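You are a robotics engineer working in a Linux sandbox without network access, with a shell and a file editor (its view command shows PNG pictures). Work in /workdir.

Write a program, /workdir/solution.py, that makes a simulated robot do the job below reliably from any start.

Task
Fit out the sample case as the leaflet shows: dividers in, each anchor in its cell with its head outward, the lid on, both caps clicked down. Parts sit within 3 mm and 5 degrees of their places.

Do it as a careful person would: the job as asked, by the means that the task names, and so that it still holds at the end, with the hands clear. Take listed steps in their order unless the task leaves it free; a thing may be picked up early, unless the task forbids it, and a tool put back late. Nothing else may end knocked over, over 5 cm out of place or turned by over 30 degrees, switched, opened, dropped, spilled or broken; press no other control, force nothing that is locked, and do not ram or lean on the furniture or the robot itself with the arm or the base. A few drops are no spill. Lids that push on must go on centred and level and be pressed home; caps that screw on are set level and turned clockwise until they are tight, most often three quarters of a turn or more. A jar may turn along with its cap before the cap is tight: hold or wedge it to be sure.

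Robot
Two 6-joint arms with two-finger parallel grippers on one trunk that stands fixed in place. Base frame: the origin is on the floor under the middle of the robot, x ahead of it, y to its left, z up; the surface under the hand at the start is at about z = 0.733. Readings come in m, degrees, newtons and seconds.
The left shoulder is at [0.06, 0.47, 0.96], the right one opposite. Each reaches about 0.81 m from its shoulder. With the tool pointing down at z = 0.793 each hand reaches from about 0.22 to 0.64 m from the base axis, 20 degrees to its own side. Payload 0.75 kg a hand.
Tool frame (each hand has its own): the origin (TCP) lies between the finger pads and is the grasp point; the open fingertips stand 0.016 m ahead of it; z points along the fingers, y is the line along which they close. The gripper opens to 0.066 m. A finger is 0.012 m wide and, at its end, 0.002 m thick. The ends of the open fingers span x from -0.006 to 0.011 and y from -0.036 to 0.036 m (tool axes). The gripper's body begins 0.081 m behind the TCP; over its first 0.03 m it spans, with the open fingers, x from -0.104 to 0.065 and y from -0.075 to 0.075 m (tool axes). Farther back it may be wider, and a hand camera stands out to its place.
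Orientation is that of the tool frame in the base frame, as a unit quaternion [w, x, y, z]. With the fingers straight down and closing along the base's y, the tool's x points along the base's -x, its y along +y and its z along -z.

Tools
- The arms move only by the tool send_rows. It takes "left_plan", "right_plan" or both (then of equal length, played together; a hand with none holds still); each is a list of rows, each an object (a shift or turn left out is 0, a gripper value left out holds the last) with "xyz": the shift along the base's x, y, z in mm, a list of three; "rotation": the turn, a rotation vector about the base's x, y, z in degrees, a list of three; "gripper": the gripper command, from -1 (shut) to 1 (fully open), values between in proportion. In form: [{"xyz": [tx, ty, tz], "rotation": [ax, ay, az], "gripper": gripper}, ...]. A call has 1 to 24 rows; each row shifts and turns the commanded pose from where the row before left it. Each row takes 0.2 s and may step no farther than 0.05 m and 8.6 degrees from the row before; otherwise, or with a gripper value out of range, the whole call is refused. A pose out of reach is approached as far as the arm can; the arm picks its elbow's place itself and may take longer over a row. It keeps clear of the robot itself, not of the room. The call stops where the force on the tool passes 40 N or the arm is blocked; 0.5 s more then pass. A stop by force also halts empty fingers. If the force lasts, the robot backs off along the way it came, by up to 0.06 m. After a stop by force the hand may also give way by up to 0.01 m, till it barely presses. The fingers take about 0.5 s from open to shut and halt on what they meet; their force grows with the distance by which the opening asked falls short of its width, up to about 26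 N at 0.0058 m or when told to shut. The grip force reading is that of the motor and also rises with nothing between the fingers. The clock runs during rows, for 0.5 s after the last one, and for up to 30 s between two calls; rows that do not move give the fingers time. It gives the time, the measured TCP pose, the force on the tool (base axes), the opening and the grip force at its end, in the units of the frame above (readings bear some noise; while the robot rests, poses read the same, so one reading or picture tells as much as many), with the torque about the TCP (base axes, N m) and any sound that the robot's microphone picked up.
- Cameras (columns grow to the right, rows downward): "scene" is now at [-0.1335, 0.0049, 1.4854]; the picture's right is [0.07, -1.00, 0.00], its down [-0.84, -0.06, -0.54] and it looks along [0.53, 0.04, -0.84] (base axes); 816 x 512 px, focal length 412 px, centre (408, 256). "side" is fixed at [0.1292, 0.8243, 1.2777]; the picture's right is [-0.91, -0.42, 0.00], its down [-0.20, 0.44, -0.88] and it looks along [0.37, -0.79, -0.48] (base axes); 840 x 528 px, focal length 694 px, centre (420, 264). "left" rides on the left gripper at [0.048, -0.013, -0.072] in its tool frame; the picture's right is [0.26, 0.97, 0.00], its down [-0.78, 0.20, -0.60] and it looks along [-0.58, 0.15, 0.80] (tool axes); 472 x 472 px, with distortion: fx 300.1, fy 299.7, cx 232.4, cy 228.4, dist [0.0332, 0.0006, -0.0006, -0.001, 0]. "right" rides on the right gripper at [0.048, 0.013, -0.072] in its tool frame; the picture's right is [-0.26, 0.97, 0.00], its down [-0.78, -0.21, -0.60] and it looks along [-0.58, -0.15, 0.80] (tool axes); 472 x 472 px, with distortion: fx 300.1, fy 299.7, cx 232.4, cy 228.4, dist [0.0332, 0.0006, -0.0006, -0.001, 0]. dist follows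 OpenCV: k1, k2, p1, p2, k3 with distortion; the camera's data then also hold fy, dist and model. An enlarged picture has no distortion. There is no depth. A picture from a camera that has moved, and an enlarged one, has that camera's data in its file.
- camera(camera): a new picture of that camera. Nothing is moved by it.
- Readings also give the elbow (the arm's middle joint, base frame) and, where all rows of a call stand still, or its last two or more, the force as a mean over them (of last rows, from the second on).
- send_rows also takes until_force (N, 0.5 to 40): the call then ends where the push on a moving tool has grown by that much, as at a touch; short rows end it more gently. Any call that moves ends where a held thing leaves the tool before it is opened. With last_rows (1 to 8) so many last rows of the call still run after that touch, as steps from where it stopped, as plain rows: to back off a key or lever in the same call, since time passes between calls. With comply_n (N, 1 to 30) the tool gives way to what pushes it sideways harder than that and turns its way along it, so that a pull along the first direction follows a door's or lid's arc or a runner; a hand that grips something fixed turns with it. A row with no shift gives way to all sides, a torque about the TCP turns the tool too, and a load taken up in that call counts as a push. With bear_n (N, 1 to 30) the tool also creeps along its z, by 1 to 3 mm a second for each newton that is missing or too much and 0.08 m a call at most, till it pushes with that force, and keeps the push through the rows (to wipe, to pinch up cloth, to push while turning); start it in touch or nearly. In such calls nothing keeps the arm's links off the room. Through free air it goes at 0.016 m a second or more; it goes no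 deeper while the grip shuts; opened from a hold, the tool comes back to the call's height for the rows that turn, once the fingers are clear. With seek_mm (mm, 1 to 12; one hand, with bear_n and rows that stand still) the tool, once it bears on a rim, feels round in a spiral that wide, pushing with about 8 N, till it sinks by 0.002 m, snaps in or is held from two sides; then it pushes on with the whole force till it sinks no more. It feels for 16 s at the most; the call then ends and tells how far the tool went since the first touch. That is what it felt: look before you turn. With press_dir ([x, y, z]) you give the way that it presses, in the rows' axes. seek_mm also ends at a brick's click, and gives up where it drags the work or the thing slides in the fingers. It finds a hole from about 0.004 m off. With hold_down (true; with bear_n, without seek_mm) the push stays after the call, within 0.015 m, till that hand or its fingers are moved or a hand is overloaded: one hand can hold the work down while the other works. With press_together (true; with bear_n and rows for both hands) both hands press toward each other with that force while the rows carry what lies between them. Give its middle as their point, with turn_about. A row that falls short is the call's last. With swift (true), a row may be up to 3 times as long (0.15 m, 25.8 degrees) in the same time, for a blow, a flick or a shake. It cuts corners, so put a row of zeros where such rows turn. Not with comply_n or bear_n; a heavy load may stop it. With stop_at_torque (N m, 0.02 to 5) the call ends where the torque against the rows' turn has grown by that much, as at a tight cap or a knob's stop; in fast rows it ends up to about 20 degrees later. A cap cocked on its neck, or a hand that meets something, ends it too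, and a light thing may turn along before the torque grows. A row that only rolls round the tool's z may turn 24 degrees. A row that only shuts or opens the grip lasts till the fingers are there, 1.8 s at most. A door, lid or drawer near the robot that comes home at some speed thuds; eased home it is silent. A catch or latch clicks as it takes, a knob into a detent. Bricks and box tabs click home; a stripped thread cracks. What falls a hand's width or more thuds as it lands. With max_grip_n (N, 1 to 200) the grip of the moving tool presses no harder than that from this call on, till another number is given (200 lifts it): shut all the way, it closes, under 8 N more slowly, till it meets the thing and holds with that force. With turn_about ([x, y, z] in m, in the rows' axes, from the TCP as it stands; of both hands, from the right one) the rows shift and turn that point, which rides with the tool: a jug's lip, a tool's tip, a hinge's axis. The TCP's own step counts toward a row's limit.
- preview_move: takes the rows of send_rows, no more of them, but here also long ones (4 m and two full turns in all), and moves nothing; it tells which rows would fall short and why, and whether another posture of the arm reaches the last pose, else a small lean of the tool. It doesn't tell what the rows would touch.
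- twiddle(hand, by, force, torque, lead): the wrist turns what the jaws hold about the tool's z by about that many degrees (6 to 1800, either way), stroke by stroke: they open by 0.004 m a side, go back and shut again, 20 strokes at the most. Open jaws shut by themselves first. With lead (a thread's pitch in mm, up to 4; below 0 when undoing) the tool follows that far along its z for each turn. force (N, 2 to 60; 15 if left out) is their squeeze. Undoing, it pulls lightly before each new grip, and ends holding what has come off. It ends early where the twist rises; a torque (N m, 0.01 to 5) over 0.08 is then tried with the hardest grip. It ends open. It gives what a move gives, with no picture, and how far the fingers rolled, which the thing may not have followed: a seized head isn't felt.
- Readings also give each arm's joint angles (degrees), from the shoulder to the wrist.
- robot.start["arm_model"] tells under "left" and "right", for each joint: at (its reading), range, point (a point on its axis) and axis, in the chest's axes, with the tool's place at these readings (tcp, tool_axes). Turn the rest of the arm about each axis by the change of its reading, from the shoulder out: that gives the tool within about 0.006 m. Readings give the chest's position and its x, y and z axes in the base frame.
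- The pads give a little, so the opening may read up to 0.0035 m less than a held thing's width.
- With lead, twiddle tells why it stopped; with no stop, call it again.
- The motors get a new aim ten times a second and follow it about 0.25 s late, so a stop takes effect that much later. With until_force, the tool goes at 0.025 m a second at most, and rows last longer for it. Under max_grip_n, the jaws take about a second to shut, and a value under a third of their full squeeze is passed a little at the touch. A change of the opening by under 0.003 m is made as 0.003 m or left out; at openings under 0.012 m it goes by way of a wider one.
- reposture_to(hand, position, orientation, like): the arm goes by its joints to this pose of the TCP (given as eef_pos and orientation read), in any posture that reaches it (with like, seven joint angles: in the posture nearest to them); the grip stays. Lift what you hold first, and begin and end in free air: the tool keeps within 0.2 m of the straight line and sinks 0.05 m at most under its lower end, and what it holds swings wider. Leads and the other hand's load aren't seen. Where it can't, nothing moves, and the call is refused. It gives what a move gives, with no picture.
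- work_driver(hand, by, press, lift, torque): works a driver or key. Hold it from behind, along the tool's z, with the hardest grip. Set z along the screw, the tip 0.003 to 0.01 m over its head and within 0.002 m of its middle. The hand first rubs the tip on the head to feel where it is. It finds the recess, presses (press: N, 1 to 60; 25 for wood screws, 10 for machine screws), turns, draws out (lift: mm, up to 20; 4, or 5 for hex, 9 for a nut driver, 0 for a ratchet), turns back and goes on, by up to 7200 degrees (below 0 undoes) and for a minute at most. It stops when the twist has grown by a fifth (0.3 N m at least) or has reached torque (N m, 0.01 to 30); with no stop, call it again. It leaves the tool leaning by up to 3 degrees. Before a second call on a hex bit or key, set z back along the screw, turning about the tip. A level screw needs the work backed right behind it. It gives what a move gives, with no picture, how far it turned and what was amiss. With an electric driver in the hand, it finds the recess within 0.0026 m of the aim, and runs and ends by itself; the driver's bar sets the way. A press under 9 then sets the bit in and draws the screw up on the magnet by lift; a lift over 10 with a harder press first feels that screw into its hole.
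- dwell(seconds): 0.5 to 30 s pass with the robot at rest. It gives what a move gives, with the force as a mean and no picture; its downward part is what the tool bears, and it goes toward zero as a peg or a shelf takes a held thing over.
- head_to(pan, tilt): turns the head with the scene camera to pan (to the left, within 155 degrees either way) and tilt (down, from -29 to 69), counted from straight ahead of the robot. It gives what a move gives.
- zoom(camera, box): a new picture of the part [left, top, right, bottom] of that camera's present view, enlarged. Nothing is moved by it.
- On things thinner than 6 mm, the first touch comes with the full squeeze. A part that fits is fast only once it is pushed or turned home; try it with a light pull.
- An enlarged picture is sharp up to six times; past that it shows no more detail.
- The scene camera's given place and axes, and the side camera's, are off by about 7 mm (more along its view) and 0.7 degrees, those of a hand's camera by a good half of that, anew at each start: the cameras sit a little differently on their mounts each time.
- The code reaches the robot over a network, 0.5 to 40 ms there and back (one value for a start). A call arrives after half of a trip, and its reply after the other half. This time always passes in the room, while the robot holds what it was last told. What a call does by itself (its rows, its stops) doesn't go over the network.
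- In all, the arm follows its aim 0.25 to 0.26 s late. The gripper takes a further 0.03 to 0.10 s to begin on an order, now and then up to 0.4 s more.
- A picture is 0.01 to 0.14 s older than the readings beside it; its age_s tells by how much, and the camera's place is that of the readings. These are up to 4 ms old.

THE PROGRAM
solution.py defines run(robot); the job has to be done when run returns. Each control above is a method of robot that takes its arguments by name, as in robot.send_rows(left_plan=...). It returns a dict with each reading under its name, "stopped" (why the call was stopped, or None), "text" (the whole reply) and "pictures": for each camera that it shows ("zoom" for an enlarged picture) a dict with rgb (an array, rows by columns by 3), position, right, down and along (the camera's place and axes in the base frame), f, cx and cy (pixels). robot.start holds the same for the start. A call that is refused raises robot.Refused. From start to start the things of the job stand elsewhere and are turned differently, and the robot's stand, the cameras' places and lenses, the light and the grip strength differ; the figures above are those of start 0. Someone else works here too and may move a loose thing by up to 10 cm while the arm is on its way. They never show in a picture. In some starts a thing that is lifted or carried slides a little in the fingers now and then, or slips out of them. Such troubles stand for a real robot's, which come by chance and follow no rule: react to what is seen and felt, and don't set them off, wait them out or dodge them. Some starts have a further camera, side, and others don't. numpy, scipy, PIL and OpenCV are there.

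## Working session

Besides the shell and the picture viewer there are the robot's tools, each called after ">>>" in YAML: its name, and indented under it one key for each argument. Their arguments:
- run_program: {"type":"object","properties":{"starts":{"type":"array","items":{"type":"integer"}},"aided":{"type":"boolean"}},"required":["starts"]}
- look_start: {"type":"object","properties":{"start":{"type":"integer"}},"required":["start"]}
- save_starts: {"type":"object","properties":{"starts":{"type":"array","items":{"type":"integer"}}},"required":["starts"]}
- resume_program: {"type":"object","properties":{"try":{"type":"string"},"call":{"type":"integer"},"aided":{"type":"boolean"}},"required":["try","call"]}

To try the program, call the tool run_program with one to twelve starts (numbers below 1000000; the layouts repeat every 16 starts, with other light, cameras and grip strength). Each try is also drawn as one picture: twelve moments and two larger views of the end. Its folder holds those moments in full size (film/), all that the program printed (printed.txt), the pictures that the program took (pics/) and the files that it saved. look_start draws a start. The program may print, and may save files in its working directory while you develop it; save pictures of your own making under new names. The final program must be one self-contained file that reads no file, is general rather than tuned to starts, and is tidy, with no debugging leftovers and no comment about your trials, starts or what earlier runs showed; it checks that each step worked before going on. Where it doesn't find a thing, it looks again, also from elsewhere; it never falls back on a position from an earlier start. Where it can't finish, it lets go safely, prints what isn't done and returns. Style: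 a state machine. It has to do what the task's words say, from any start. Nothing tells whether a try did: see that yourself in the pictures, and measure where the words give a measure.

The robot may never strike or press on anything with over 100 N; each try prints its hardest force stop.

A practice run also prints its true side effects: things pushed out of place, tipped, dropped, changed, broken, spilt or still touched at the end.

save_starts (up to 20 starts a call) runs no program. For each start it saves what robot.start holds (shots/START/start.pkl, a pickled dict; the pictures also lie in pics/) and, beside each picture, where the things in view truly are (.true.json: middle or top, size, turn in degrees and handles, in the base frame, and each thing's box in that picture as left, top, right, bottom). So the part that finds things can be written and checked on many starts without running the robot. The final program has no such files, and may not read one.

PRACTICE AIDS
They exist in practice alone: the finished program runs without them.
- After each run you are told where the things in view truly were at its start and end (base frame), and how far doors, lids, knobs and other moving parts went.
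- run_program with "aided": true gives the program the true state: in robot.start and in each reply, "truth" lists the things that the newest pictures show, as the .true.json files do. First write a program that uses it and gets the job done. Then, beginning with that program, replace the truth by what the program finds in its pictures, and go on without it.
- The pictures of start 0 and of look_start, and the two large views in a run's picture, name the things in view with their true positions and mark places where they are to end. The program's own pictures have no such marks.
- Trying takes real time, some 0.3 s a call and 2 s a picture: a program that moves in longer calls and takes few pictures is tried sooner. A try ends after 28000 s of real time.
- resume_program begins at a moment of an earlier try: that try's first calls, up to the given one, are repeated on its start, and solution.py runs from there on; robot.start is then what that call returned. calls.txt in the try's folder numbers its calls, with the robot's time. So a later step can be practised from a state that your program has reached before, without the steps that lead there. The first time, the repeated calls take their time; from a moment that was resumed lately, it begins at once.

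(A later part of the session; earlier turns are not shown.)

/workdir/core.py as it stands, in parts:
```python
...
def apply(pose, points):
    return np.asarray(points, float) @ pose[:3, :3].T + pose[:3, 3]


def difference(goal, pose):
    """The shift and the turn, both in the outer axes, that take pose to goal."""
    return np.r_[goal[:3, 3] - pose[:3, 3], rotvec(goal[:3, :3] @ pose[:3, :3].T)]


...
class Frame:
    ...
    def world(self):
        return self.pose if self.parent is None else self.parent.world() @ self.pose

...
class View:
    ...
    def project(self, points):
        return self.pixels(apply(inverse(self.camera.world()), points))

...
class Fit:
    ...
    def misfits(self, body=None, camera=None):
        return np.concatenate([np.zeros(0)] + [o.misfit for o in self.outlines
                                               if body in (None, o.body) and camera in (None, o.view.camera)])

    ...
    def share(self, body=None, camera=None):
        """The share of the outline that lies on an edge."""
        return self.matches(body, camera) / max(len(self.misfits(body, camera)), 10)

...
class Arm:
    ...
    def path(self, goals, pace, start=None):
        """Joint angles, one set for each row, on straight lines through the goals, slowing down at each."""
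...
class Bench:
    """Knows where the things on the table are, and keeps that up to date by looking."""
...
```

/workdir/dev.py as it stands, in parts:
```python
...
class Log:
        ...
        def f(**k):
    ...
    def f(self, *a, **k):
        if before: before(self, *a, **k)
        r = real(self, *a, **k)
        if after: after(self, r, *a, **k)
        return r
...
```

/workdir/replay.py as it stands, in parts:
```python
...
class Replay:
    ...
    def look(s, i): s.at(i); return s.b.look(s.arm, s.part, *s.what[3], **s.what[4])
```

View /workdir/tmp/m.png

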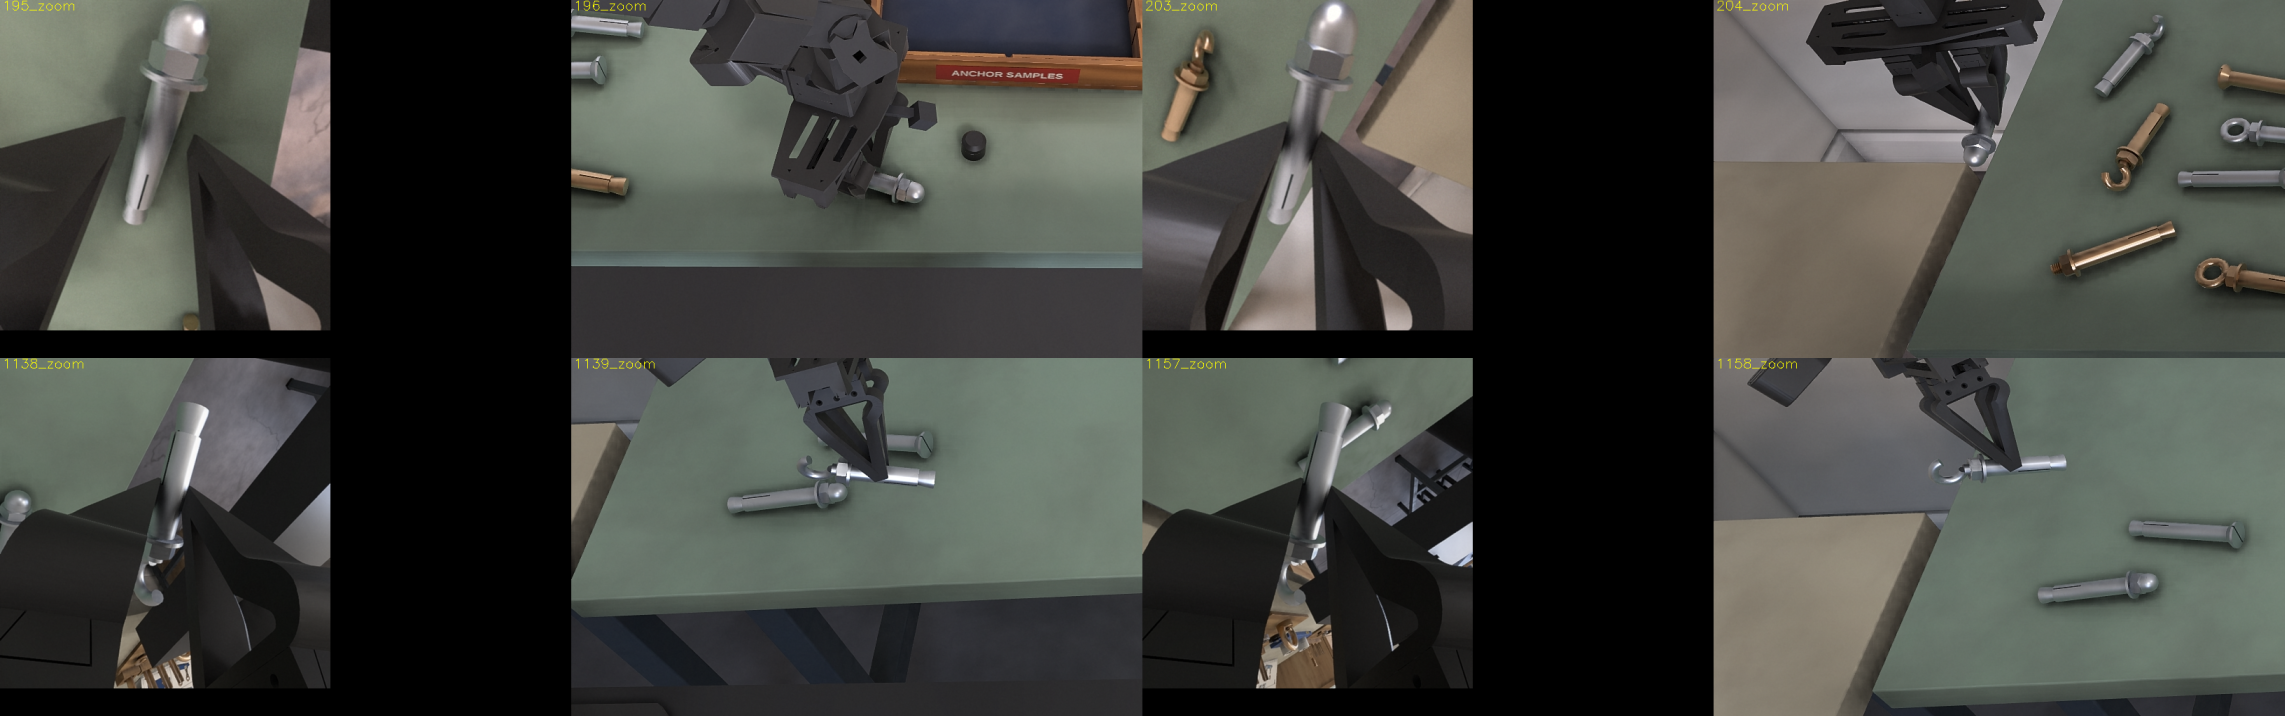

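```bash
cd /workdir && cat src/30_vision.py
```

```text
# --------------------------------------------------------------------------------------------- vision

# Per colour, counted from the table's green: mean log(red / green), log(blue / green) and log(brightness),
# their standard deviations, and the correlation of the first two.
PALETTE = np.array([
    [0.00, 0.00, -0.10, 0.032, 0.042, 0.35, -0.45],
    [0.46, -0.29, -0.42, 0.065, 0.080, 0.40, -0.3],
    [0.04, 0.29, -0.70, 0.045, 0.060, 0.35, -0.6],
    [1.00, -0.08, -0.55, 0.200, 0.070, 0.40, -0.2],
    [0.15, 0.025, -0.05, 0.040, 0.040, 0.45, -0.4],
    [0.12, 0.10, -1.05, 0.045, 0.055, 0.30, -0.3],
    [0.27, -0.14, 0.00, 0.070, 0.070, 0.40, -0.5],
    [0.085, 0.12, 0.15, 0.045, 0.045, 0.38, 0.1],
    [0.45, -0.93, -0.45, 0.140, 0.250, 0.45, -0.7],
    [0.335, -0.215, -0.75, 0.045, 0.055, 0.35, -0.4],
    [0.11, 0.07, 0.35, 0.045, 0.050, 0.35, -0.3],
])
# In the case's narrow cells there is deep shade, and the metals mirror the wood.
CELL_PALETTE = PALETTE.copy()
CELL_PALETTE[[FELT, WHITE, GOLD, SILVER]] = [
    [0.14, 0.16, -1.80, 0.070, 0.080, 0.45, -0.6],
    [0.19, 0.03, -0.60, 0.050, 0.040, 0.30, -0.4],
    [0.62, -0.55, -0.45, 0.090, 0.120, 0.35, -0.7],
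    [0.30, -0.10, -0.20, 0.110, 0.120, 0.35, -0.85],
]
# The lid's pane lays a grey veil over what is behind it.
PANE_PALETTE = PALETTE.copy()
PANE_PALETTE[[TABLE, WOOD, FELT, RED, WHITE, GOLD, SILVER, BRASS, RACK]] = [
    [0.03, 0.08, -0.25, 0.045, 0.045, 0.25, -0.3],
    [0.20, 0.02, -0.38, 0.050, 0.050, 0.22, -0.5],
    [0.09, 0.10, -0.52, 0.030, 0.045, 0.18, -0.5],
    [0.43, 0.04, -0.20, 0.120, 0.045, 0.25, 0.0],
    [0.08, 0.08, -0.10, 0.030, 0.045, 0.35, -0.5],
    [0.18, -0.05, -0.05, 0.040, 0.055, 0.25, -0.5],
    [0.03, 0.12, 0.20, 0.040, 0.055, 0.30, -0.5],
    [0.27, -0.20, -0.30, 0.060, 0.150, 0.25, -0.5],
    [0.20, 0.00, -0.35, 0.050, 0.055, 0.25, -0.5],
]
EDGE_MARGIN = 3  # pixels from an edge at which the colours of its sides are read
EDGE_DOUBT = 2.2, 1.1  # in pixels and in mm, for a point whose neighbours share its errors
MIRROR_DEPTH = 6  # pixels along its outline in which silver may mirror the table


def tints(rgb):
    """log(red / green), log(blue / green) and log(brightness)."""
    logs = np.log(rgb + 8.0)
    return np.stack([logs[..., 0] - logs[..., 1], logs[..., 2] - logs[..., 1],
                     np.log(rgb.mean(axis=-1) + 8.0)], axis=-1)


def unlikeness(tint, colour):
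    """The squared distance of tints from a row of a palette, in standard deviations."""
    model = colour.astype(np.float32)
    z, rho = (tint - model[..., :3]) / model[..., 3:6], model[..., 6]
    return (z[..., 0] ** 2 - 2 * rho * z[..., 0] * z[..., 1] + z[..., 1] ** 2) / (1 - rho ** 2) + z[..., 2] ** 2


class Camera(Frame):
    """A camera's frame (x right, y down, z ahead) and the tint in which it sees the table."""

    def __init__(self, name, picture, pose, parent=None):
        super().__init__(pose, parent)
        self.name, self.f = name, picture["f"]
        self.centre = np.array([picture["cx"], picture["cy"]])
        self.size = np.array(picture["rgb"].shape[1::-1])
        self.first_tint = self.last_tint = None

    def table_tint(self, rgb):
        """In the first picture, the commonest of the greenest tints; later on, the one that is nearest to the last."""
        tint = tints(cv2.resize(rgb, None, fx=0.125, fy=0.125, interpolation=cv2.INTER_AREA)).reshape(-1, 3)
        tint = tint[tint[:, 2] >= min(np.log(45), tint[:, 2].max())]
        purple, guess = tint[:, 0] + tint[:, 1], self.last_tint
        if guess is None:
            guesses = tint[purple < np.percentile(purple, 5) + 0.06][::8]
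            counts = (np.linalg.norm(guesses[:, None, :2] - tint[:, :2], axis=2) < 0.02).sum(axis=1)
            self.first_tint = guess = guesses[np.argmax(counts)]
        tint = tint[np.abs(purple - self.first_tint[:2].sum()) < 0.09]
        for radius in (0.05, 0.03):
            near = np.linalg.norm(tint[:, :2] - guess[:2], axis=1) < radius
            if near.sum() > 60:
                guess = np.median(tint[near], axis=0)
        self.last_tint = guess
        return guess

    def box_around(self, points):
        """The part of the camera's full view that holds the points, or None if they are out of view."""
        local = apply(inverse(self.world()), points)
        pixels = local[:, :2] / np.maximum(local[:, 2:], 10) * self.f + self.centre
        low, high = np.maximum(pixels.min(axis=0), 0), np.minimum(pixels.max(axis=0), self.size)
        if np.any(high <= low):
            return None
        half = self.size * np.max(np.r_[(high - low) / self.size, 1 / 6]) / 2
        middle = np.clip((low + high) / 2, half, self.size - half)
        return [int(round(v)) for v in np.r_[middle - half, middle + half]]


def given_pose(picture):
    """The camera's pose in the base frame, as the robot tells it."""
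    axes = np.column_stack([picture["right"], picture["down"], picture["along"]])
    return pose_of(np.array(picture["position"]) * 1000, Rotation.from_matrix(axes).as_matrix())


class View:
    """A picture without distortion, and the camera that took it."""

    def __init__(self, camera, picture):
        self.camera, self.f = camera, picture["f"]
        self.centre = np.array([picture["cx"], picture["cy"]]) - 0.5
        self.rgb = cv2.GaussianBlur(np.asarray(picture["rgb"], np.float32), (0, 0), 0.7)
        self.size = np.array(self.rgb.shape[1::-1])
        self.table_tint = camera.table_tint(self.rgb)

    def tints(self, rgb):
        return tints(rgb) - self.table_tint.astype(np.float32)

    def pixels(self, local):
        return local[..., :2] / np.maximum(local[..., 2:], 1e-3) * self.f + self.centre

    def project(self, points):
        return self.pixels(apply(inverse(self.camera.world()), points))

    def scale_at(self, body):
        """About how many pixels a mm of a body takes up."""
        return self.f / max(norm(body.world()[:3, 3] - self.camera.world()[:3, 3]), 90)

    def rays(self, pixels):
        return np.column_stack([(pixels - self.centre) / self.f, np.ones(len(pixels))])

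    def contains(self, pixels, margin=0):
        return np.all((pixels >= margin) & (pixels <= self.size - 1 - margin), axis=-1)

    def sample(self, pixels):
        pixels = pixels.astype(np.float32)
        return cv2.remap(self.rgb, pixels[..., 0], pixels[..., 1], cv2.INTER_LINEAR, borderMode=cv2.BORDER_REPLICATE)

    def cast(self, pixels, bodies):
        """The depth and the colour that the models predict at the pixels, and whether that lies behind a pane."""
        rays, eye = self.rays(pixels), self.camera.world()
        depth, colour, pane_depth = np.full(len(rays), np.inf), np.full(len(rays), TABLE), np.inf
        for body in bodies:
            local = inverse(body.world()) @ eye
            its_depth, its_colour = body.shape.hit(local[:3, 3], rays @ local[:3, :3].T)
            nearer = its_depth < depth
            depth[nearer], colour[nearer] = its_depth[nearer], its_colour[nearer]
            if body.pane:
                pane_depth = body.pane.hit(local[:3, 3], rays @ local[:3, :3].T)[0]
        return depth, colour, pane_depth < depth

    def mismatch(self, body, points, bodies):
        """The share of some points in and around a body that are hidden, or show the table for it or it for that."""
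        local = apply(inverse(self.camera.world()) @ body.world(), points)
        pixels, own = self.pixels(local), body.shape.colours[0]
        depth, colour, _ = self.cast(pixels, [body, *bodies])
        tint = self.tints(self.sample(pixels[None]))[0]
        bare = unlikeness(tint, PALETTE[TABLE]) < unlikeness(tint, PALETTE[own])
        hidden = ~self.contains(pixels) | (colour != own) & (depth < local[:, 2])
        return np.mean(hidden | (colour == np.where(bare, own, TABLE)))

    def silhouette(self, body, count):
        """Points spread along the silhouettes of a body's pieces (camera frame), and their outward normals."""
        shape, local = body.shape, inverse(self.camera.world()) @ body.world()
        facing = shape.planes @ inverse(local)[:, 3] > 0
        edges = shape.edges[facing[shape.edges[:, 2]] != facing[shape.edges[:, 3]]]
        a, b = apply(local, shape.points[edges[:, 0]]), apply(local, shape.points[edges[:, 1]])
        across = np.cross(a, b)
        across *= -np.sign(np.sum(across * apply(local, shape.middles[edges[:, 4]]), axis=1))[:, None]
        low, high = (5 - self.centre) / self.f, (self.size - 6 - self.centre) / self.f
        walls = np.array([[1, 0, -low[0]], [0, 1, -low[1]], [-1, 0, high[0]], [0, -1, high[1]]])
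        at_a, rate = a @ walls.T, (b - a) @ walls.T + 1e-12
        begin = np.maximum(np.where(rate > 0, -at_a / rate, 0).max(axis=1), 0)
        end = np.minimum(np.where(rate < 0, -at_a / rate, 1).min(axis=1), 1)
        seen = end > begin
        a, b, across = (a + (b - a) * begin[:, None])[seen], (a + (b - a) * end[:, None])[seen], across[seen]
        lengths = np.linalg.norm(self.pixels(b) - self.pixels(a), axis=1)
        spacing, ends = max(3.0, lengths.sum() / count), np.cumsum(lengths)
        marks = np.arange(spacing / 2, lengths.sum() - 1e-6, spacing)
        edge = np.searchsorted(ends, marks)
        share = ((ends[edge] - marks) / lengths[edge])[:, None]
        weight_a, weight_b = share / a[edge, 2:], (1 - share) / b[edge, 2:]
        normals = across[edge, :2] / (np.linalg.norm(across[edge, :2], axis=1, keepdims=True) + 1e-12)
        return (a[edge] * weight_a + b[edge] * weight_b) / (weight_a + weight_b), normals


class Outline:
    """The places where a view should show a body's edge, and the matching edges that it shows near them."""

    def __init__(self, view, body, bodies, reach):
        self.view, self.body, self.reach = view, body, int(np.ceil(reach))
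        local, normals = view.silhouette(body, 1600 if len(body.shape.pieces) > 20 else 450)
        pixels = view.pixels(local)
        probes = [pixels + normals * offset for offset in (-EDGE_MARGIN, 0.4, EDGE_MARGIN + 1)]
        depth, colour, veiled = (v.reshape(3, -1) for v in view.cast(np.vstack(probes), bodies))
        keep = ((depth[1] > local[:, 2] * (1 - 2 / view.f) - 0.5) & (colour[1] == colour[2])
                & (colour[0] != colour[2]) & np.isin(colour[0], body.shape.colours) & np.all(colour != UNKNOWN, axis=0))
        self.points = apply(inverse(body.world()) @ view.camera.world(), local[keep])
        self.pixels, self.normals = pixels[keep], normals[keep]
        self.colours, self.veiled = colour[::2, keep, None], veiled[::2, keep, None, None]
        self.count = int(keep.sum())
        self.offsets, self.quality = self.find_edges() if self.count else (None, None)
        self.misfit = np.full(self.count, np.inf)

    def find_edges(self):
        """Along each normal, the offsets of the three likeliest edges, and how likely they are."""
        margin, depth = EDGE_MARGIN, MIRROR_DEPTH if SILVER in self.body.shape.colours else 0
        steps = np.arange(-self.reach - margin - depth, self.reach + margin + 1)
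        line = self.pixels[:, None] + steps[None, :, None] * self.normals[:, None]
        along = (self.normals[:, ::-1] * [1, -1])[:, None]
        rgb = np.mean([self.view.sample(line + along * k) for k in (-1.5, 0, 1.5)], axis=0)
        tint = self.view.tints(rgb)
        plain, in_cell = (unlikeness(tint, np.where(self.veiled, PANE_PALETTE[self.colours], palette[self.colours]))
                          for palette in (PALETTE, CELL_PALETTE))
        as_inside, as_outside = np.minimum(plain, in_cell + 2)
        inward = 1 / (1 + ((as_inside + 3) / (as_outside + 3)) ** 2)
        within, without = inward / (1 + (as_inside / 30) ** 2), (1 - inward) / (1 + (as_outside / 30) ** 2)
        match = (np.max([within[:, k:k + 2 * self.reach + 1] for k in range(depth + 1)], axis=0)
                 * without[:, depth + 2 * margin:])
        change = rgb[:, depth + 2:] - rgb[:, depth:-2]
        change = np.linalg.norm(change - 0.7 * change.mean(axis=2, keepdims=True), axis=2)
        before, here, after = (change[:, margin - 1 + k:change.shape[1] - margin + 1 + k] for k in (-1, 0, 1))
        score = match * ((here >= before) & (here > after)) * here / (here + 6)
        best = np.argsort(-score, axis=1)[:, :3]
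        fraction = (after - before) / (2 * np.maximum(2 * here - before - after, 1e-6))
        return best - self.reach + np.take_along_axis(fraction, best, 1), np.take_along_axis(score, best, 1)

    def common_shift(self):
        """The offsets along the normals under the one shift in the picture that suits the most edges."""
        width = max(1.5, self.reach / 7)
        steps = np.arange(-7, 8) * self.reach / 7
        shifts = np.array([s for s in itertools.product(steps, steps) if norm(s) <= self.reach + 0.1])
        offsets = shifts @ self.normals.T
        votes = (self.quality / (1 + ((self.offsets - offsets[..., None]) / width) ** 2)).max(axis=2).sum(axis=1)
        return offsets[np.argmax(votes * (1 - 0.15 * np.linalg.norm(shifts, axis=1) / self.reach))]

    def equations(self, frames, width, expected=0.0):
        """The misfits in pixels, their weights, and how they change with small motions of the frames."""
        view, eye = self.view, self.view.camera.world()
        world = apply(self.body.world(), self.points)
        local = apply(inverse(eye), world)
        misfits = self.offsets - np.sum((view.pixels(local) - self.pixels) * self.normals, axis=1)[:, None]
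        weights = self.quality * (self.quality > 0.08) / (1 + ((misfits.T - expected).T / width) ** 2) ** 2
        pick = np.arange(self.count), weights.argmax(axis=1)
        self.misfit = np.where(weights[pick] > 0, misfits[pick], np.inf)
        slope = np.column_stack([self.normals, -np.sum(self.normals * local[:, :2], axis=1) / local[:, 2]])
        slope = (slope * view.f / local[:, 2:]) @ eye[:3, :3].T
        rows = np.zeros((self.count, 6 * len(frames)))
        for i, frame in enumerate(frames):
            sign = (frame in self.body.lineage()) - (frame in view.camera.lineage())
            if sign:
                pose = frame.world()
                rows[:, 6 * i:6 * i + 3] = sign * slope @ pose[:3, :3]
                rows[:, 6 * i + 3:6 * i + 6] = sign * np.cross(world - pose[:3, 3], slope) @ pose[:3, :3]
        variance = EDGE_DOUBT[0] ** 2 + (EDGE_DOUBT[1] * view.scale_at(self.body)) ** 2
        return misfits[pick], weights[pick] / variance, rows


class Fit:
    """Moves the free frames until the targets' outlines lie on the edges that the views show.

    free gives for each such frame how far it may be off, as standard deviations in its level axes.
    bodies are all that may be in the pictures. reach is how far off an edge is sought, in mm at the target.
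    """

    def __init__(self, views, targets, bodies, free, reach):
        self.frames = list(free)
        self.before = [frame.pose for frame in self.frames]
        self.stiffness = block_diag(*[frame.level_axes().T @ np.diag(1 / np.maximum(free[frame], 1e-5) ** 2)
                                      @ frame.level_axes() for frame in self.frames])
        self.information = self.stiffness
        reaches = [reach]
        while reaches[-1] > 1.6:
            reaches.append(reaches[-1] / 3)
        for stage, distance in enumerate(reaches):
            outlines = (Outline(view, body, bodies, np.clip(distance * view.scale_at(body), 4, 70))
                        for view in views for body in targets)
            self.outlines = [outline for outline in outlines if outline.count >= 4]
            if stage == 0 and reach > 2:
                self.step(0.3, [outline.common_shift() for outline in self.outlines])
            for width in (0.4, 0.25, 0.15, 0.1):
                self.step(width)

    def step(self, width, expected=None):
        local = [difference(inverse(before) @ frame.pose, np.eye(4)) for frame, before in zip(self.frames, self.before)]
        matrix, vector = self.stiffness.copy(), -self.stiffness @ np.concatenate(local)
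        for i, outline in enumerate(self.outlines):
            misfits, weights, rows = outline.equations(self.frames, max(1.2, width * outline.reach),
                                                       0.0 if expected is None else expected[i])
            matrix += rows.T @ (rows * weights[:, None])
            vector += rows.T @ (weights * misfits)
        self.information = matrix
        for frame, change in zip(self.frames, np.linalg.solve(matrix, vector).reshape(-1, 6)):
            frame.pose = frame.pose @ moved(np.eye(4), change)

    def misfits(self, body=None, camera=None):
        return np.concatenate([np.zeros(0)] + [o.misfit for o in self.outlines
                                               if body in (None, o.body) and camera in (None, o.view.camera)])

    def matches(self, body=None, camera=None):
        """How many points of the outline lie on an edge."""
        return int(np.sum(np.abs(self.misfits(body, camera)) < 1.5))

    def share(self, body=None, camera=None):
        """The share of the outline that lies on an edge."""
        return self.matches(body, camera) / max(len(self.misfits(body, camera)), 10)

    def covariance(self, frame):
        at = 6 * self.frames.index(frame)
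        return np.linalg.inv(self.information)[at:at + 6, at:at + 6]

    def undo(self):
        for frame, pose in zip(self.frames, self.before):
            frame.pose = pose
```

```bash
cd /workdir && cat > tmp/t60.py <<'E'
"""t60 RUN call: replay a look, with the refits printed and drawn"""
import sys; sys.path.insert(0,'/workdir')
from replay import *
np.set_printoptions(precision=1,suppress=True,linewidth=200)
ims=[]
def draw(fit):
    row=[]
    for view in dict.fromkeys(o.view for o in fit.outlines):
        im = np.uint8(np.clip(view.rgb[..., ::-1] * 1.25, 0, 255)).copy()
        for o in fit.outlines:
            if o.view is view:
                for p, m in zip(view.project(apply(o.body.world(), o.points)), o.misfit):
                    cv2.circle(im, (int(p[0] * 8), int(p[1] * 8)), 9, (0, 255, 0) if abs(m) < 1.5 else (255, 0, 255), -1, cv2.LINE_AA, 3)
        row.append(cv2.copyMakeBorder(im, 0, 512 - len(im), 0, 0, cv2.BORDER_CONSTANT))
    r=np.hstack(row); ims.append(cv2.copyMakeBorder(r,0,0,0,1760-r.shape[1],cv2.BORDER_CONSTANT))
real=Bench.refit
def refit(s,part,frame,views,*a):
    b4=frame.pose; f=real(s,part,frame,views,*a); print('  refit',part.name,'%.2f'%f.share(),[('%.2f'%f.share(None,v.camera),len(f.misfits(None,v.camera))) for v in views],difference(frame.pose,b4)/U); draw(f); return f
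Bench.refit=refit
real2=Bench.locate_hand
def lh(s,arm,view,*a,**k):
    b4=arm.hand.pose; r=real2(s,arm,view,*a,**k); print('  locate',arm.side,r,difference(arm.hand.pose,b4)/U,'corr',arm.correction/U); return r
Bench.locate_hand=lh
R=Replay('runs/'+sys.argv[1])
for i in sys.argv[2:]:
    print(i)
    try: R.look(int(i))
    except Setback as e: print('  ',e)
im=np.vstack(ims); im=im[:,:np.flatnonzero(im.any(axis=(0,2))).max()]
k=min(1,1100/len(im)); cv2.imwrite('tmp/m.png',cv2.resize(im,None,fx=k,fy=k,interpolation=cv2.INTER_AREA))
E
./py tmp/t60.py 047_start144 174
```

```text
174
  locate left True [ 0.3 -0.9  0.6 -0.1 -0.  -0. ] corr [-0.   0.3 -0.6  0.   0.1 -0.1]
  refit silver dome anchor 0.38 [('0.47', 173), ('0.04', 51)] [ 0.8  0.5 -2.2  0.2  1.2  0.2]
   the silver dome anchor is not where it was
```

View /workdir/tmp/m.png

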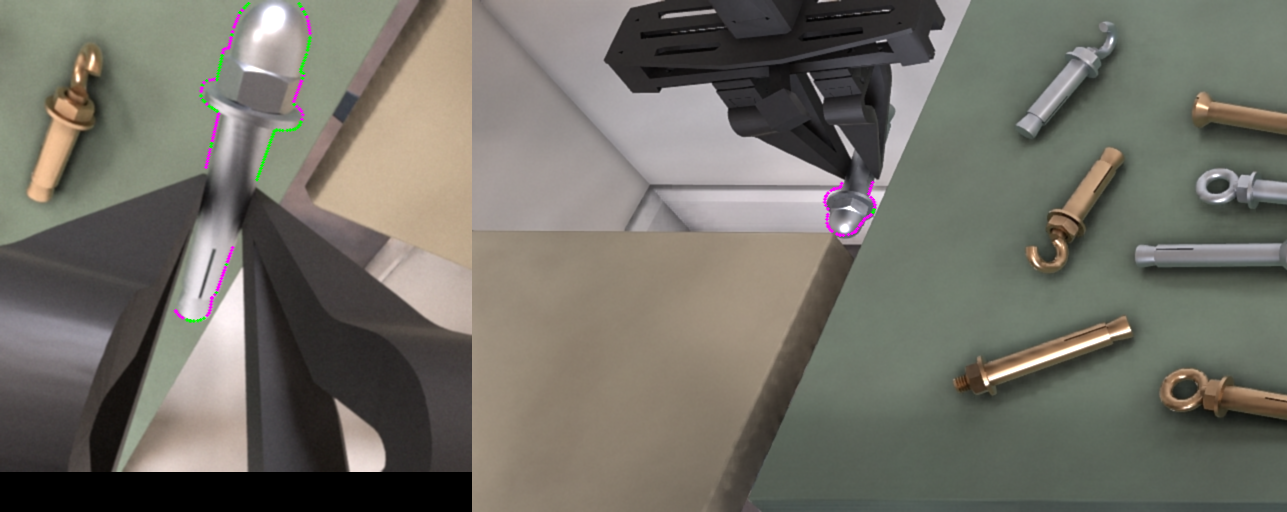

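```bash
cd /workdir && ./py tmp/t60.py 047_start148 1016 1022 1040 1048
```

```text
1016
  locate left True [ 0.3 -1.  -0.2 -0.1 -0.1  0.1] corr [-2.1 -1.7  1.1  0.2  0.1  0.4]
  refit silver hook anchor 0.66 [('0.99', 87), ('0.25', 68)] [  0.    0.2  -0.   19.3 -15.9   2.2]
1022
  locate left True [-0.9 -0.8 -0.4 -0.  -0.1  0. ] corr [-1.4 -2.3  1.1 -0.   0.2  0.7]
  refit silver hook anchor 0.47 [('0.41', 198), ('0.65', 55)] [ 1.2  1.6 -0.  -0.5  0.4 -3. ]
1040
  locate left True [ 0.1  0.1 -0.2  0.   0.  -0. ] corr [-0.7 -1.8  0.6 -0.1  0.   0.6]
  refit silver hook anchor 0.58 [('0.69', 210), ('0.18', 56)] [ -0.   -0.4  -0.  -20.   16.8   0.3]
1048
  locate right True [-0.2  0.1 -0.  -0.  -0.  -0. ] corr [-0.8 -0.6 -2.   0.1 -0.2 -0. ]
  locate left True [ 0.3  0.7 -0.   0.1 -0.1 -0.4] corr [-0.4 -1.5  0.3 -0.   0.   0.5]
  refit silver hook anchor 0.44 [('0.34', 100), ('0.44', 45), ('0.63', 52)] [12.8  0.4  1.1 -0.2  1.6  0.2]
```

View /workdir/tmp/m.png

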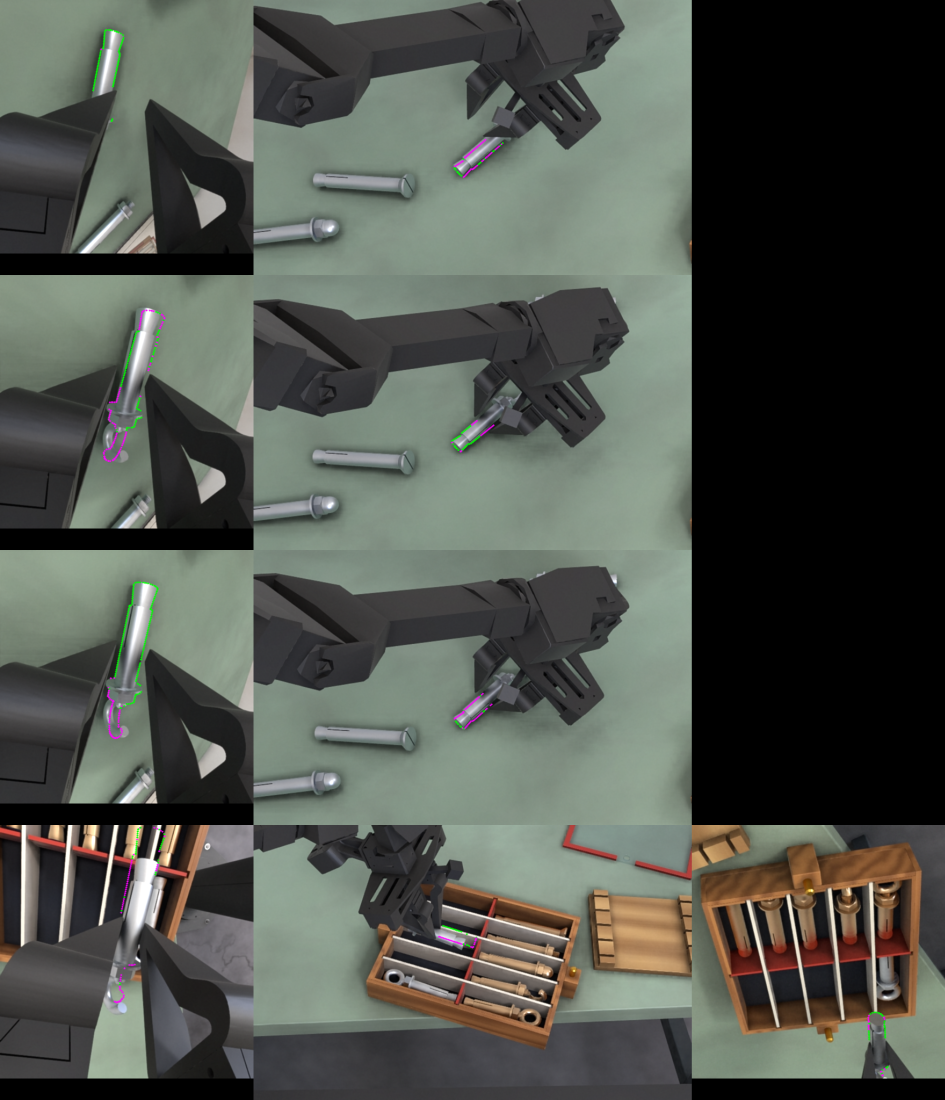

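```bash
cd /workdir && sed -n '/^class Frame/,$p' src/10_head.py; grep -n "class Body" -A22 src/20_models.py; sed -n '1,40p' src/20_models.py; grep -n "def platform_shape" -A8 src/20_models.py
```

```text
class Frame:
    """A pose that is counted from a parent frame, or from the table if it has none."""

    def __init__(self, pose=None, parent=None):
        self.pose = np.eye(4) if pose is None else pose
        self.parent = parent

    def world(self):
        return self.pose if self.parent is None else self.parent.world() @ self.pose

    def place(self, world, parent=None):
        self.parent = parent
        self.pose = world if parent is None else inverse(parent.world()) @ world

    @contextlib.contextmanager
    def imagined_at(self, world):
        pose, parent = self.pose, self.parent
        self.place(world)
        yield
        self.pose, self.parent = pose, parent

    def level_axes(self):
        """Takes a small shift and turn in the frame's own axes to a step, as nudge takes it."""
        world = self.world()
        axes = (turn(z=-yaw_of(world)) @ world)[:3, :3]
        return block_diag(axes, np.linalg.inv(np.column_stack([[1, 0, 0], axes[1], axes[2]])))

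    def nudge(self, step):
        """Shifts the frame ahead, to its left and straight up, and changes its roll, pitch and yaw."""
        world = self.world()
        level = turn(z=yaw_of(world))[:3, :3]
        self.place(moved(world, np.r_[level @ step[:3], level @ [0, *step[4:]]]) @ turn(x=step[3]), self.parent)

    def lineage(self):
        return [self] + ([] if self.parent is None else self.parent.lineage())


76:class Body(Frame):
77-    """A thing with a shape, and perhaps with a pane, the shape of a part that can be seen through."""
78-
79-    pane = None
80-
81-    def __init__(self, name, shape, pose=None, parent=None):
82-        super().__init__(pose, parent)
83-        self.name, self.shape = name, shape
84-
85-
86-def box(xs, ys, zs):
87-    return np.array(list(itertools.product(xs, ys, zs)), float)
88-
89-
90-def lathe(profile, axis, sides=20):
91-    """A solid of revolution about x (axis 0) or z (axis 2), from (height, radius) pairs."""
92-    angles = np.arange(sides) * 2 * np.pi / sides
93-    grow = 2 / (1 + np.cos(np.pi / sides)) if sides > 6 else 1.0
94-    rings = [[h, grow * r * np.cos(a), grow * r * np.sin(a)] for h, r in profile for a in angles]
95-    return np.roll(rings, axis, axis=1)
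96-
97-
98-def plate(outline):
# --------------------------------------------------------------------------------------------- models

TABLE, WOOD, FELT, RED, WHITE, BLACK, GOLD, SILVER, BRASS, RACK, PAPER, UNKNOWN = range(12)

CASE_X, CASE_Y, WALL = 117.5, 96.5, 8.0
FLOOR, RIM = 6.0, 36.0
PIN_X, PIN_TOP = 126.5, 49.7
CROSS_HALF, LONG_HALF, DIVIDER_HEIGHT = 91.0, 112.0, 29.0
GROOVES = (-54.0, -18.0, 18.0, 54.0)
RACK_PITCH, RACK_FLOOR = 26.0, 9.0
LID_X, LID_Y, LID_FRAME, LID_HEIGHT, LID_PANE = 135.5, 96.5, 8.0, 4.2, 3.5
HANDLE_X, HANDLE_Y, HANDLE_TOP = 5.9, 30.0, 22.7
CAP_RADIUS, CAP_HEIGHT = 10.0, 17.7
SLEEVE_RADIUS, WASHER_RADIUS = 7.0, 12.0
FINGERTIP, FULL_GAP = 16.0, 66.0
USUAL_TABLE_HEIGHT = 733.0

# The leaflet's plan, seen from the labelled side: x to the right, y to the back.
CELL_X = {GOLD: -55.5, SILVER: 55.5}
CELL_Y = {"eye": 72.0, "hook": 36.0, "dome": 0.0, "stud": -36.0, "countersunk": -72.0}
METAL_NAME = {GOLD: "gold", SILVER: "silver"}
WASHER_AT = {"eye": 10.4, "hook": 10.4, "dome": 27.0, "stud": 31.0, "countersunk": 47.0}


class Shape:
    """A union of convex pieces, each given as (colour, corner points)."""

    def __init__(self, pieces):
        points, planes, edges, first_plane, middles = [], [], [], [], []
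        for number, (_, corners) in enumerate(pieces):
            hull = ConvexHull(corners)
            _, first, face = np.unique(hull.equations.round(4) + 0.0, axis=0, return_index=True,
                                       return_inverse=True)
            face = face.ravel() + len(planes)
            for here, corner in itertools.product(range(len(face)), range(3)):
                there = hull.neighbors[here, corner]
                if here < there and face[here] != face[there]:
                    ends = np.delete(hull.simplices[here], corner) + len(points)
                    edges.append([*ends, face[here], face[there], number])
            first_plane.append(len(planes))
206:def platform_shape():
207-    """The plate on which the arms stand, in the base frame."""
208-    return Shape([(UNKNOWN, box((-60, 178), (-640, 640), (790, 833)))])
209-
210-
211-def leaflet_shape():
212-    """The board leans toward +x. Only its lower part is seen against the table."""
213-    return Shape([(colour, apply(turn(y=32 * DEG), box((0, 4), (-212, 212), heights)))
214-                  for colour, heights in ((PAPER, (0, 110)), (UNKNOWN, (110, 304)))])
```

```bash
cd /workdir && awk '$1>=375 && $1<=440' runs/047_start162/printed.txt | cut -c1-150 | head -50; ./py tmp/t60.py 047_start162 396
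```

```text
 376  507 SURVEY missing [] case [385.  50.] 89 True 89.0
 376  507 SEAT cross divider right [-0.  0.] roll -0
 377  512   go [ 288. -521.  297.] miss [-0.1 -0.9 -0.2 -0.1  0.1  0.1]
 378  515   go [ 343. -339.   72.] miss [-2.1 -0.1  0.9  0.  -0.   0.2]
 380  515 look r cross divider 0.98 0.93 0.00 0.97 0.97 0.00 dh [-1.3 -0.2  0.4  0.1 -0.1 -0.1]
 381  518   go [ 343. -339.   64.] miss [ 1.2 -0.2  0.1  0.  -0.4 -0.2]
 383  518 look r cross divider 0.98 0.94 0.00 0.97 0.96 0.00 dh [ 0.5 -0.1 -0.1  0.1 -0.1 -0. ]
 384  521   go [ 343. -339.   40.] miss [-1.3 -1.  -0.1 -0.3  0.1  0. ]
 385  522   go [ 343. -339.   40.] miss [ 0.7 -0.   0.1 -0.2 -0.   0. ]
 387  522 look r cross divider 0.99 0.95 0.00 0.99 0.94 0.00 dh [-0.3  0.2  0.1  0.   0.  -0. ]
 388  524   gap 0 -> 2.1 22.2
 389  526   go [ 344. -339.   65.] miss [ 0.9  0.8  1.9  0.1 -0.2 -0. ]
 390  528   go [ 345. -338.  149.] miss [ 1.4 -0.   3.3 -0.1 -0.3 -0.3]
 391  533   go [343.  52. 148.] miss [ 2.6 -0.9  0.1 -0.1  0.   0.1]
 396  543   go [ 290. -520.  300.] miss [-0.2  0.5 -2.5  0.3  0.3  0. ]
 405  543 SURVEY missing [] case [385.  50.] 89 True 89.0
 405  543 ASIDE cross divider right [ 273. -564.  255.] [-0.  0.] [ 440. -190.    0.] roll 1
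 406  558   go [ 290. -520.  297.] miss [-0.  -0.2  0.   0.   0.   0. ]
 407  563   go [ 382. -169.  145.] miss [-1.4 -1.2  0.8  0.1  0.2  0.3]
 409  563 look r cross divider 0.99 0.96 0.00 0.99 0.00 0.00 dh [-0.5  0.5 -0.6  0.  -0.2  0.1] grip [ 10.7   0.7   8.4   2.3 -31.9   0.7]
 410  566   go [ 381. -168.   43.] miss [ 1.2  0.9  0.6  0.3 -0.1 -0. ]
 412  566 look r cross divider 0.95 0.92 0.00 0.93 0.00 0.00 dh [-0.3 -0.5  0.4 -0.   0.  -0. ] grip [  6.1   0.7   5.4   2.1 -32.9   0.8]
 413  569   go [ 386. -170.   26.] miss [ 2.8  5.8 11.2  0.7 -1.   0.3]
 414  571   gap 17 -> 17.0 0.0
 415  573   go [ 389. -164.   67.] miss [ 0.6  0.2  0.5 -0.   0.  -0.2]
 418  576   go [ 390. -164.  103.] miss [ 0.6  1.   1.8  0.2 -0.1  0.1]
 419  581   go [ 290. -520.  300.] miss [ 0.7 -0.6  1.2 -0.4 -0.6  0.2]
 428  581 SURVEY missing ['cross divider'] case [385.  50.] 89 True 89.0
 429  589   go [290. 519. 299.] miss [-0.7 -0.5  2.   0.5 -0.4 -0.1]
 431  596   go [330. 400. 150.] miss [ 0.8 -0.3 -0.9  0.3  0.1 -0.1]
 432  596 SEARCH left missing ['cross divider']
 433  597   go [329. 399. 150.] miss [ 0.3 -0.3  1.8 -0.  -0.3 -0.1]
 434  600   go [330. 240. 150.] miss [ 0.2 -1.  -0.5  0.3  0.3  0.2]
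 435  600 SEARCH left missing ['cross divider']
 436  601   go [328. 239. 150.] miss [ 0.1 -0.7  0.1 -0.1 -0.2 -0.1]
 437  604   go [330.  70. 150.] miss [-0.5  0.6 -0.1 -0.1 -0.  -0. ]
 438  604 SEARCH left missing ['cross divider']
 439  606   go [329.  71. 150.] miss [ 0.4  0.6 -0.7  0.2  0.1 -0.1]
 440  611   go [473. 156. 170.] miss [-1.  -0.4  0.7 -0.1 -0.5  0.1]
396
  locate left True [-0.6 -0.3 -0.2 -0.8  0.   0. ] corr [ 0.4 -0.5 -1.   0.2 -0.1 -0. ]
  locate right True [ 0.4  1.4  0.1  0.1 -0.1 -0. ] corr [-0.6 -0.7  0.2 -0.2 -0.2 -0. ]
  refit cross divider 0.39 [('0.98', 119), ('0.00', 0), ('0.04', 196)] [ 10.8   0.7   7.4   1.6 -30.    0.4]
   the cross divider is not where it was
```

```bash
cd /workdir && ./py tmp/t60.py 047_start162 396 409 412
```

```text
396
  locate left True [-0.6 -0.3 -0.2 -0.8  0.   0. ] corr [ 0.4 -0.5 -1.   0.2 -0.1 -0. ]
  locate right True [ 0.4  1.4  0.1  0.1 -0.1 -0. ] corr [-0.6 -0.7  0.2 -0.2 -0.2 -0. ]
  refit cross divider 0.39 [('0.98', 119), ('0.00', 0), ('0.04', 196)] [ 10.8   0.7   7.4   1.6 -30.    0.4]
   the cross divider is not where it was
409
  locate right True [-0.3  0.5 -0.4  0.1 -0.   0. ] corr [-0.6 -0.7  0.2 -0.2 -0.2 -0. ]
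  refit cross divider 0.99 [('0.99', 118), ('0.00', 0)] [-0.1  0.   1.   0.6 -1.9  0.4]
412
  locate right True [-0.3 -0.5  0.3 -0.   0.  -0. ] corr [-1.  -0.2 -0.3 -0.1 -0.3  0.1]
  refit cross divider 0.93 [('0.93', 113), ('0.00', 0)] [-4.5 -0.  -3.  -0.1 -0.9 -0. ]
```

View /workdir/tmp/m.png

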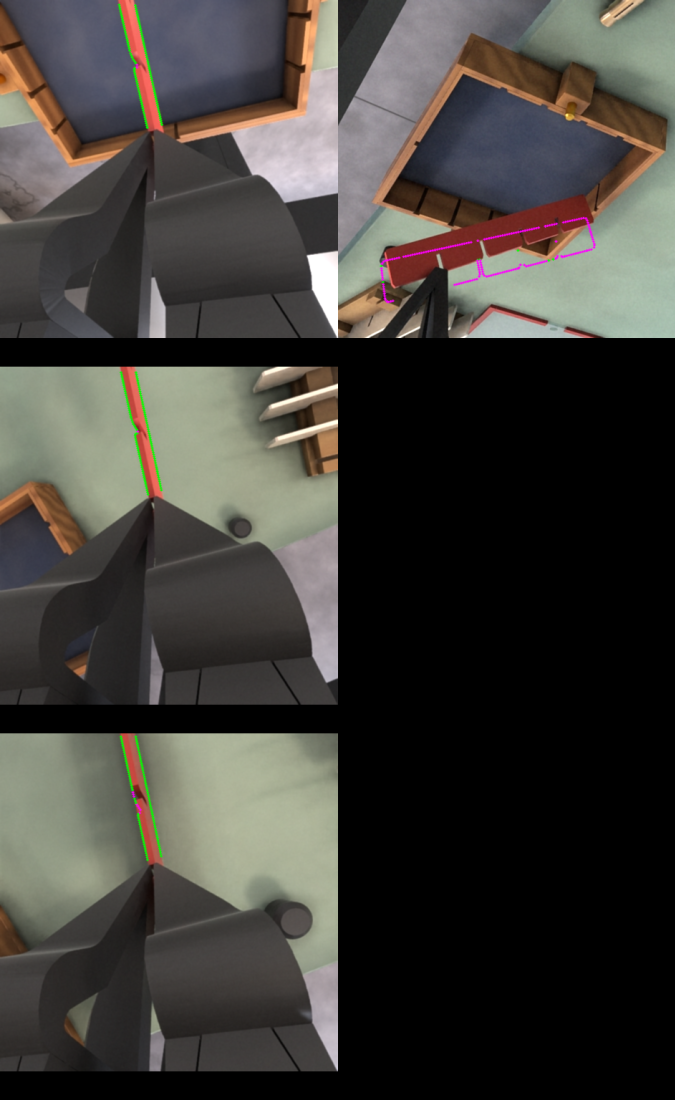

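```bash
cd /workdir && cat > tmp/t61.py <<'E'
import glob,re,numpy as np
np.set_printoptions(precision=1,suppress=True,linewidth=200)
n=0; Y=[]
for d in sorted(glob.glob('runs/02[4-5]*')+glob.glob('runs/04[1-7]*')):
    last=None; out=[]
    for l in open(d+'/printed.txt'):
        m=re.match(r'\s*(\d+)\s+\d+ look (\w) (.*?) (\d\.\d\d.*) dh .* grip \[(.*)\]',l)
        if m:
            g=np.array(m[5].split(),float); sh=np.array(m[4].split(),float)[3:]
            if last is None: Y.append(g)
            last=(m[1],m[3],g,sh)
        elif ' gap ' in l and last:
            n+=1
            if abs(last[2][[0,2]]).max()>4 or abs(last[2][4])>7: out.append('%s %s %s'%(last[0],last[1].replace(' anchor',''),last[2][[0,2,4]].round(0)))
            last=None
    if out: print(d[5:],'; '.join(out))
print(n); Y=np.array(Y); print(np.percentile(abs(Y),[50,90,99],axis=0))
E
./py tmp/t61.py
```

```text
024_start1 1533 first cap [ 1. -2. -8.]
024_start3 316 long divider 1 [ 2.  0. 22.]
024_start7 1396 second cap [  2.  -3. -10.]
024_start9 1544 second cap [ 2. -3. -9.]
025_start113 101 first cap [ 0. -1. 25.]
025_start116 1225 cross divider [  5. -13. -23.]
025_start117 1284 first cap [ 1. -1.  9.]
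025_start118 152 second cap [-0. -0. 15.]; 1638 second cap [ 0. -2. 13.]
025_start120 1275 lid [-2.  4.  1.]
025_start121 1433 first cap [ 2. -2.  9.]
025_start122 256 long divider 1 [-4.  2. -2.]; 516 long divider 3 [-5. 11. -1.]
025_start123 1443 second cap [ 0. -2. -9.]
041_start146 169 second cap [ 0. -1. 39.]
047_start140 199 second cap [-0.  0. 32.]
047_start148 142 first cap [-0.  1. 15.]; 164 second cap [ 0. -1. 29.]; 1059 silver hook [-10.  -2.  17.]
047_start153 490 gold eye [0. 1. 8.]
047_start162 412 cross divider [  6.   5. -33.]
902
[[ 0.3  0.3  0.4  0.2  0.3  0.1]
 [ 0.9  0.8  1.3  0.6  1.3  0.4]
 [ 1.9  1.3  3.5  1.3 14.5  0.9]]
```

```bash
cd /workdir && awk '$1>=150 && $1<=169' runs/047_start148/printed.txt | cut -c1-150; ./py tmp/t60.py 047_start148 161 164
```

```text
 151  285 look r second cap 0.98 0.95 0.00 0.95 1.00 0.00 dh [ 0.  -0.2 -0.7  0.1  0.1 -0. ]
 152  288   go [ 369. -114.   23.] miss [-1.4 -2.3 -2.  -0.5  0.4  0.3]
 153  289   go [ 369. -114.   23.] miss [ 0.1  0.1  0.1  0.  -0.   0.1]
 155  289 look r second cap 0.95 0.95 0.00 0.91 0.00 0.00 dh [ 0.3 -0.2 -0.1  0.1  0.   0. ]
 156  291   gap 0 -> 18.8 33.0
 157  293   go [ 370. -113.   48.] miss [ 0.9  0.3 -0.1 -0.1  0.   0. ]
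 158  294   go [ 371. -113.   92.] miss [ 0.9  0.3 -0.1  0.  -0.2 -0.4]
 159  298   go [ 451. -505.   92.] miss [ 0.2  1.8 -0.2  0.2  0.1  0.1]
 161  298 look r second cap 0.79 0.95 0.00 0.57 1.00 0.00 dh [-0.4  0.3  0.6 -0.   0.1  0. ] grip [ 0.1  0.2 -0.6 -0.  14.5  0. ]
 162  302   go [ 451. -501.   40.] miss [-1.5 -0.2 -0.3  0.1  0.1 -0.1]
 164  302 look r second cap 0.90 0.96 0.00 0.72 0.73 0.00 dh [ 0.3  0.2  0.1  0.   0.  -0. ] grip [ 0.1  0.3 -0.6 -0.1 29.1  0.1]
 165  305   go [ 451. -497.   22.] miss [-0.8  0.9  4.2 -0.3 -0.2  0.4]
 166  306   gap 36 -> 35.6 0.1
 167  308   go [ 449. -496.   51.] miss [ 0.9 -0.2  0.9  0.2 -0.3  0.2]
 169  308 look r second cap 1.00 0.96 0.00 1.00 0.83 0.00 dh [-0.1 -0.1  0.3 -0.  -0.   0. ]
 169  308 LAID second cap [ 0.3 -5.5 -0.   0.   0.  -0. ]
161
  locate right True [-0.3  0.2  0.4  0.   0.  -0. ] corr [ 0.3 -0.   0.1  0.3  0.1 -0. ]
  refit second cap 0.69 [('0.57', 46), ('1.00', 19)] [ 0.1  0.2 -0.6 -0.  14.5  0. ]
164
  locate right True [ 0.4  0.2 -0.   0.  -0.  -0. ] corr [-0.   0.1  0.5  0.2  0.2  0. ]
  refit second cap 0.73 [('0.72', 47), ('0.73', 15)] [-0.   0.1 -0.1 -0.  14.7  0. ]
```

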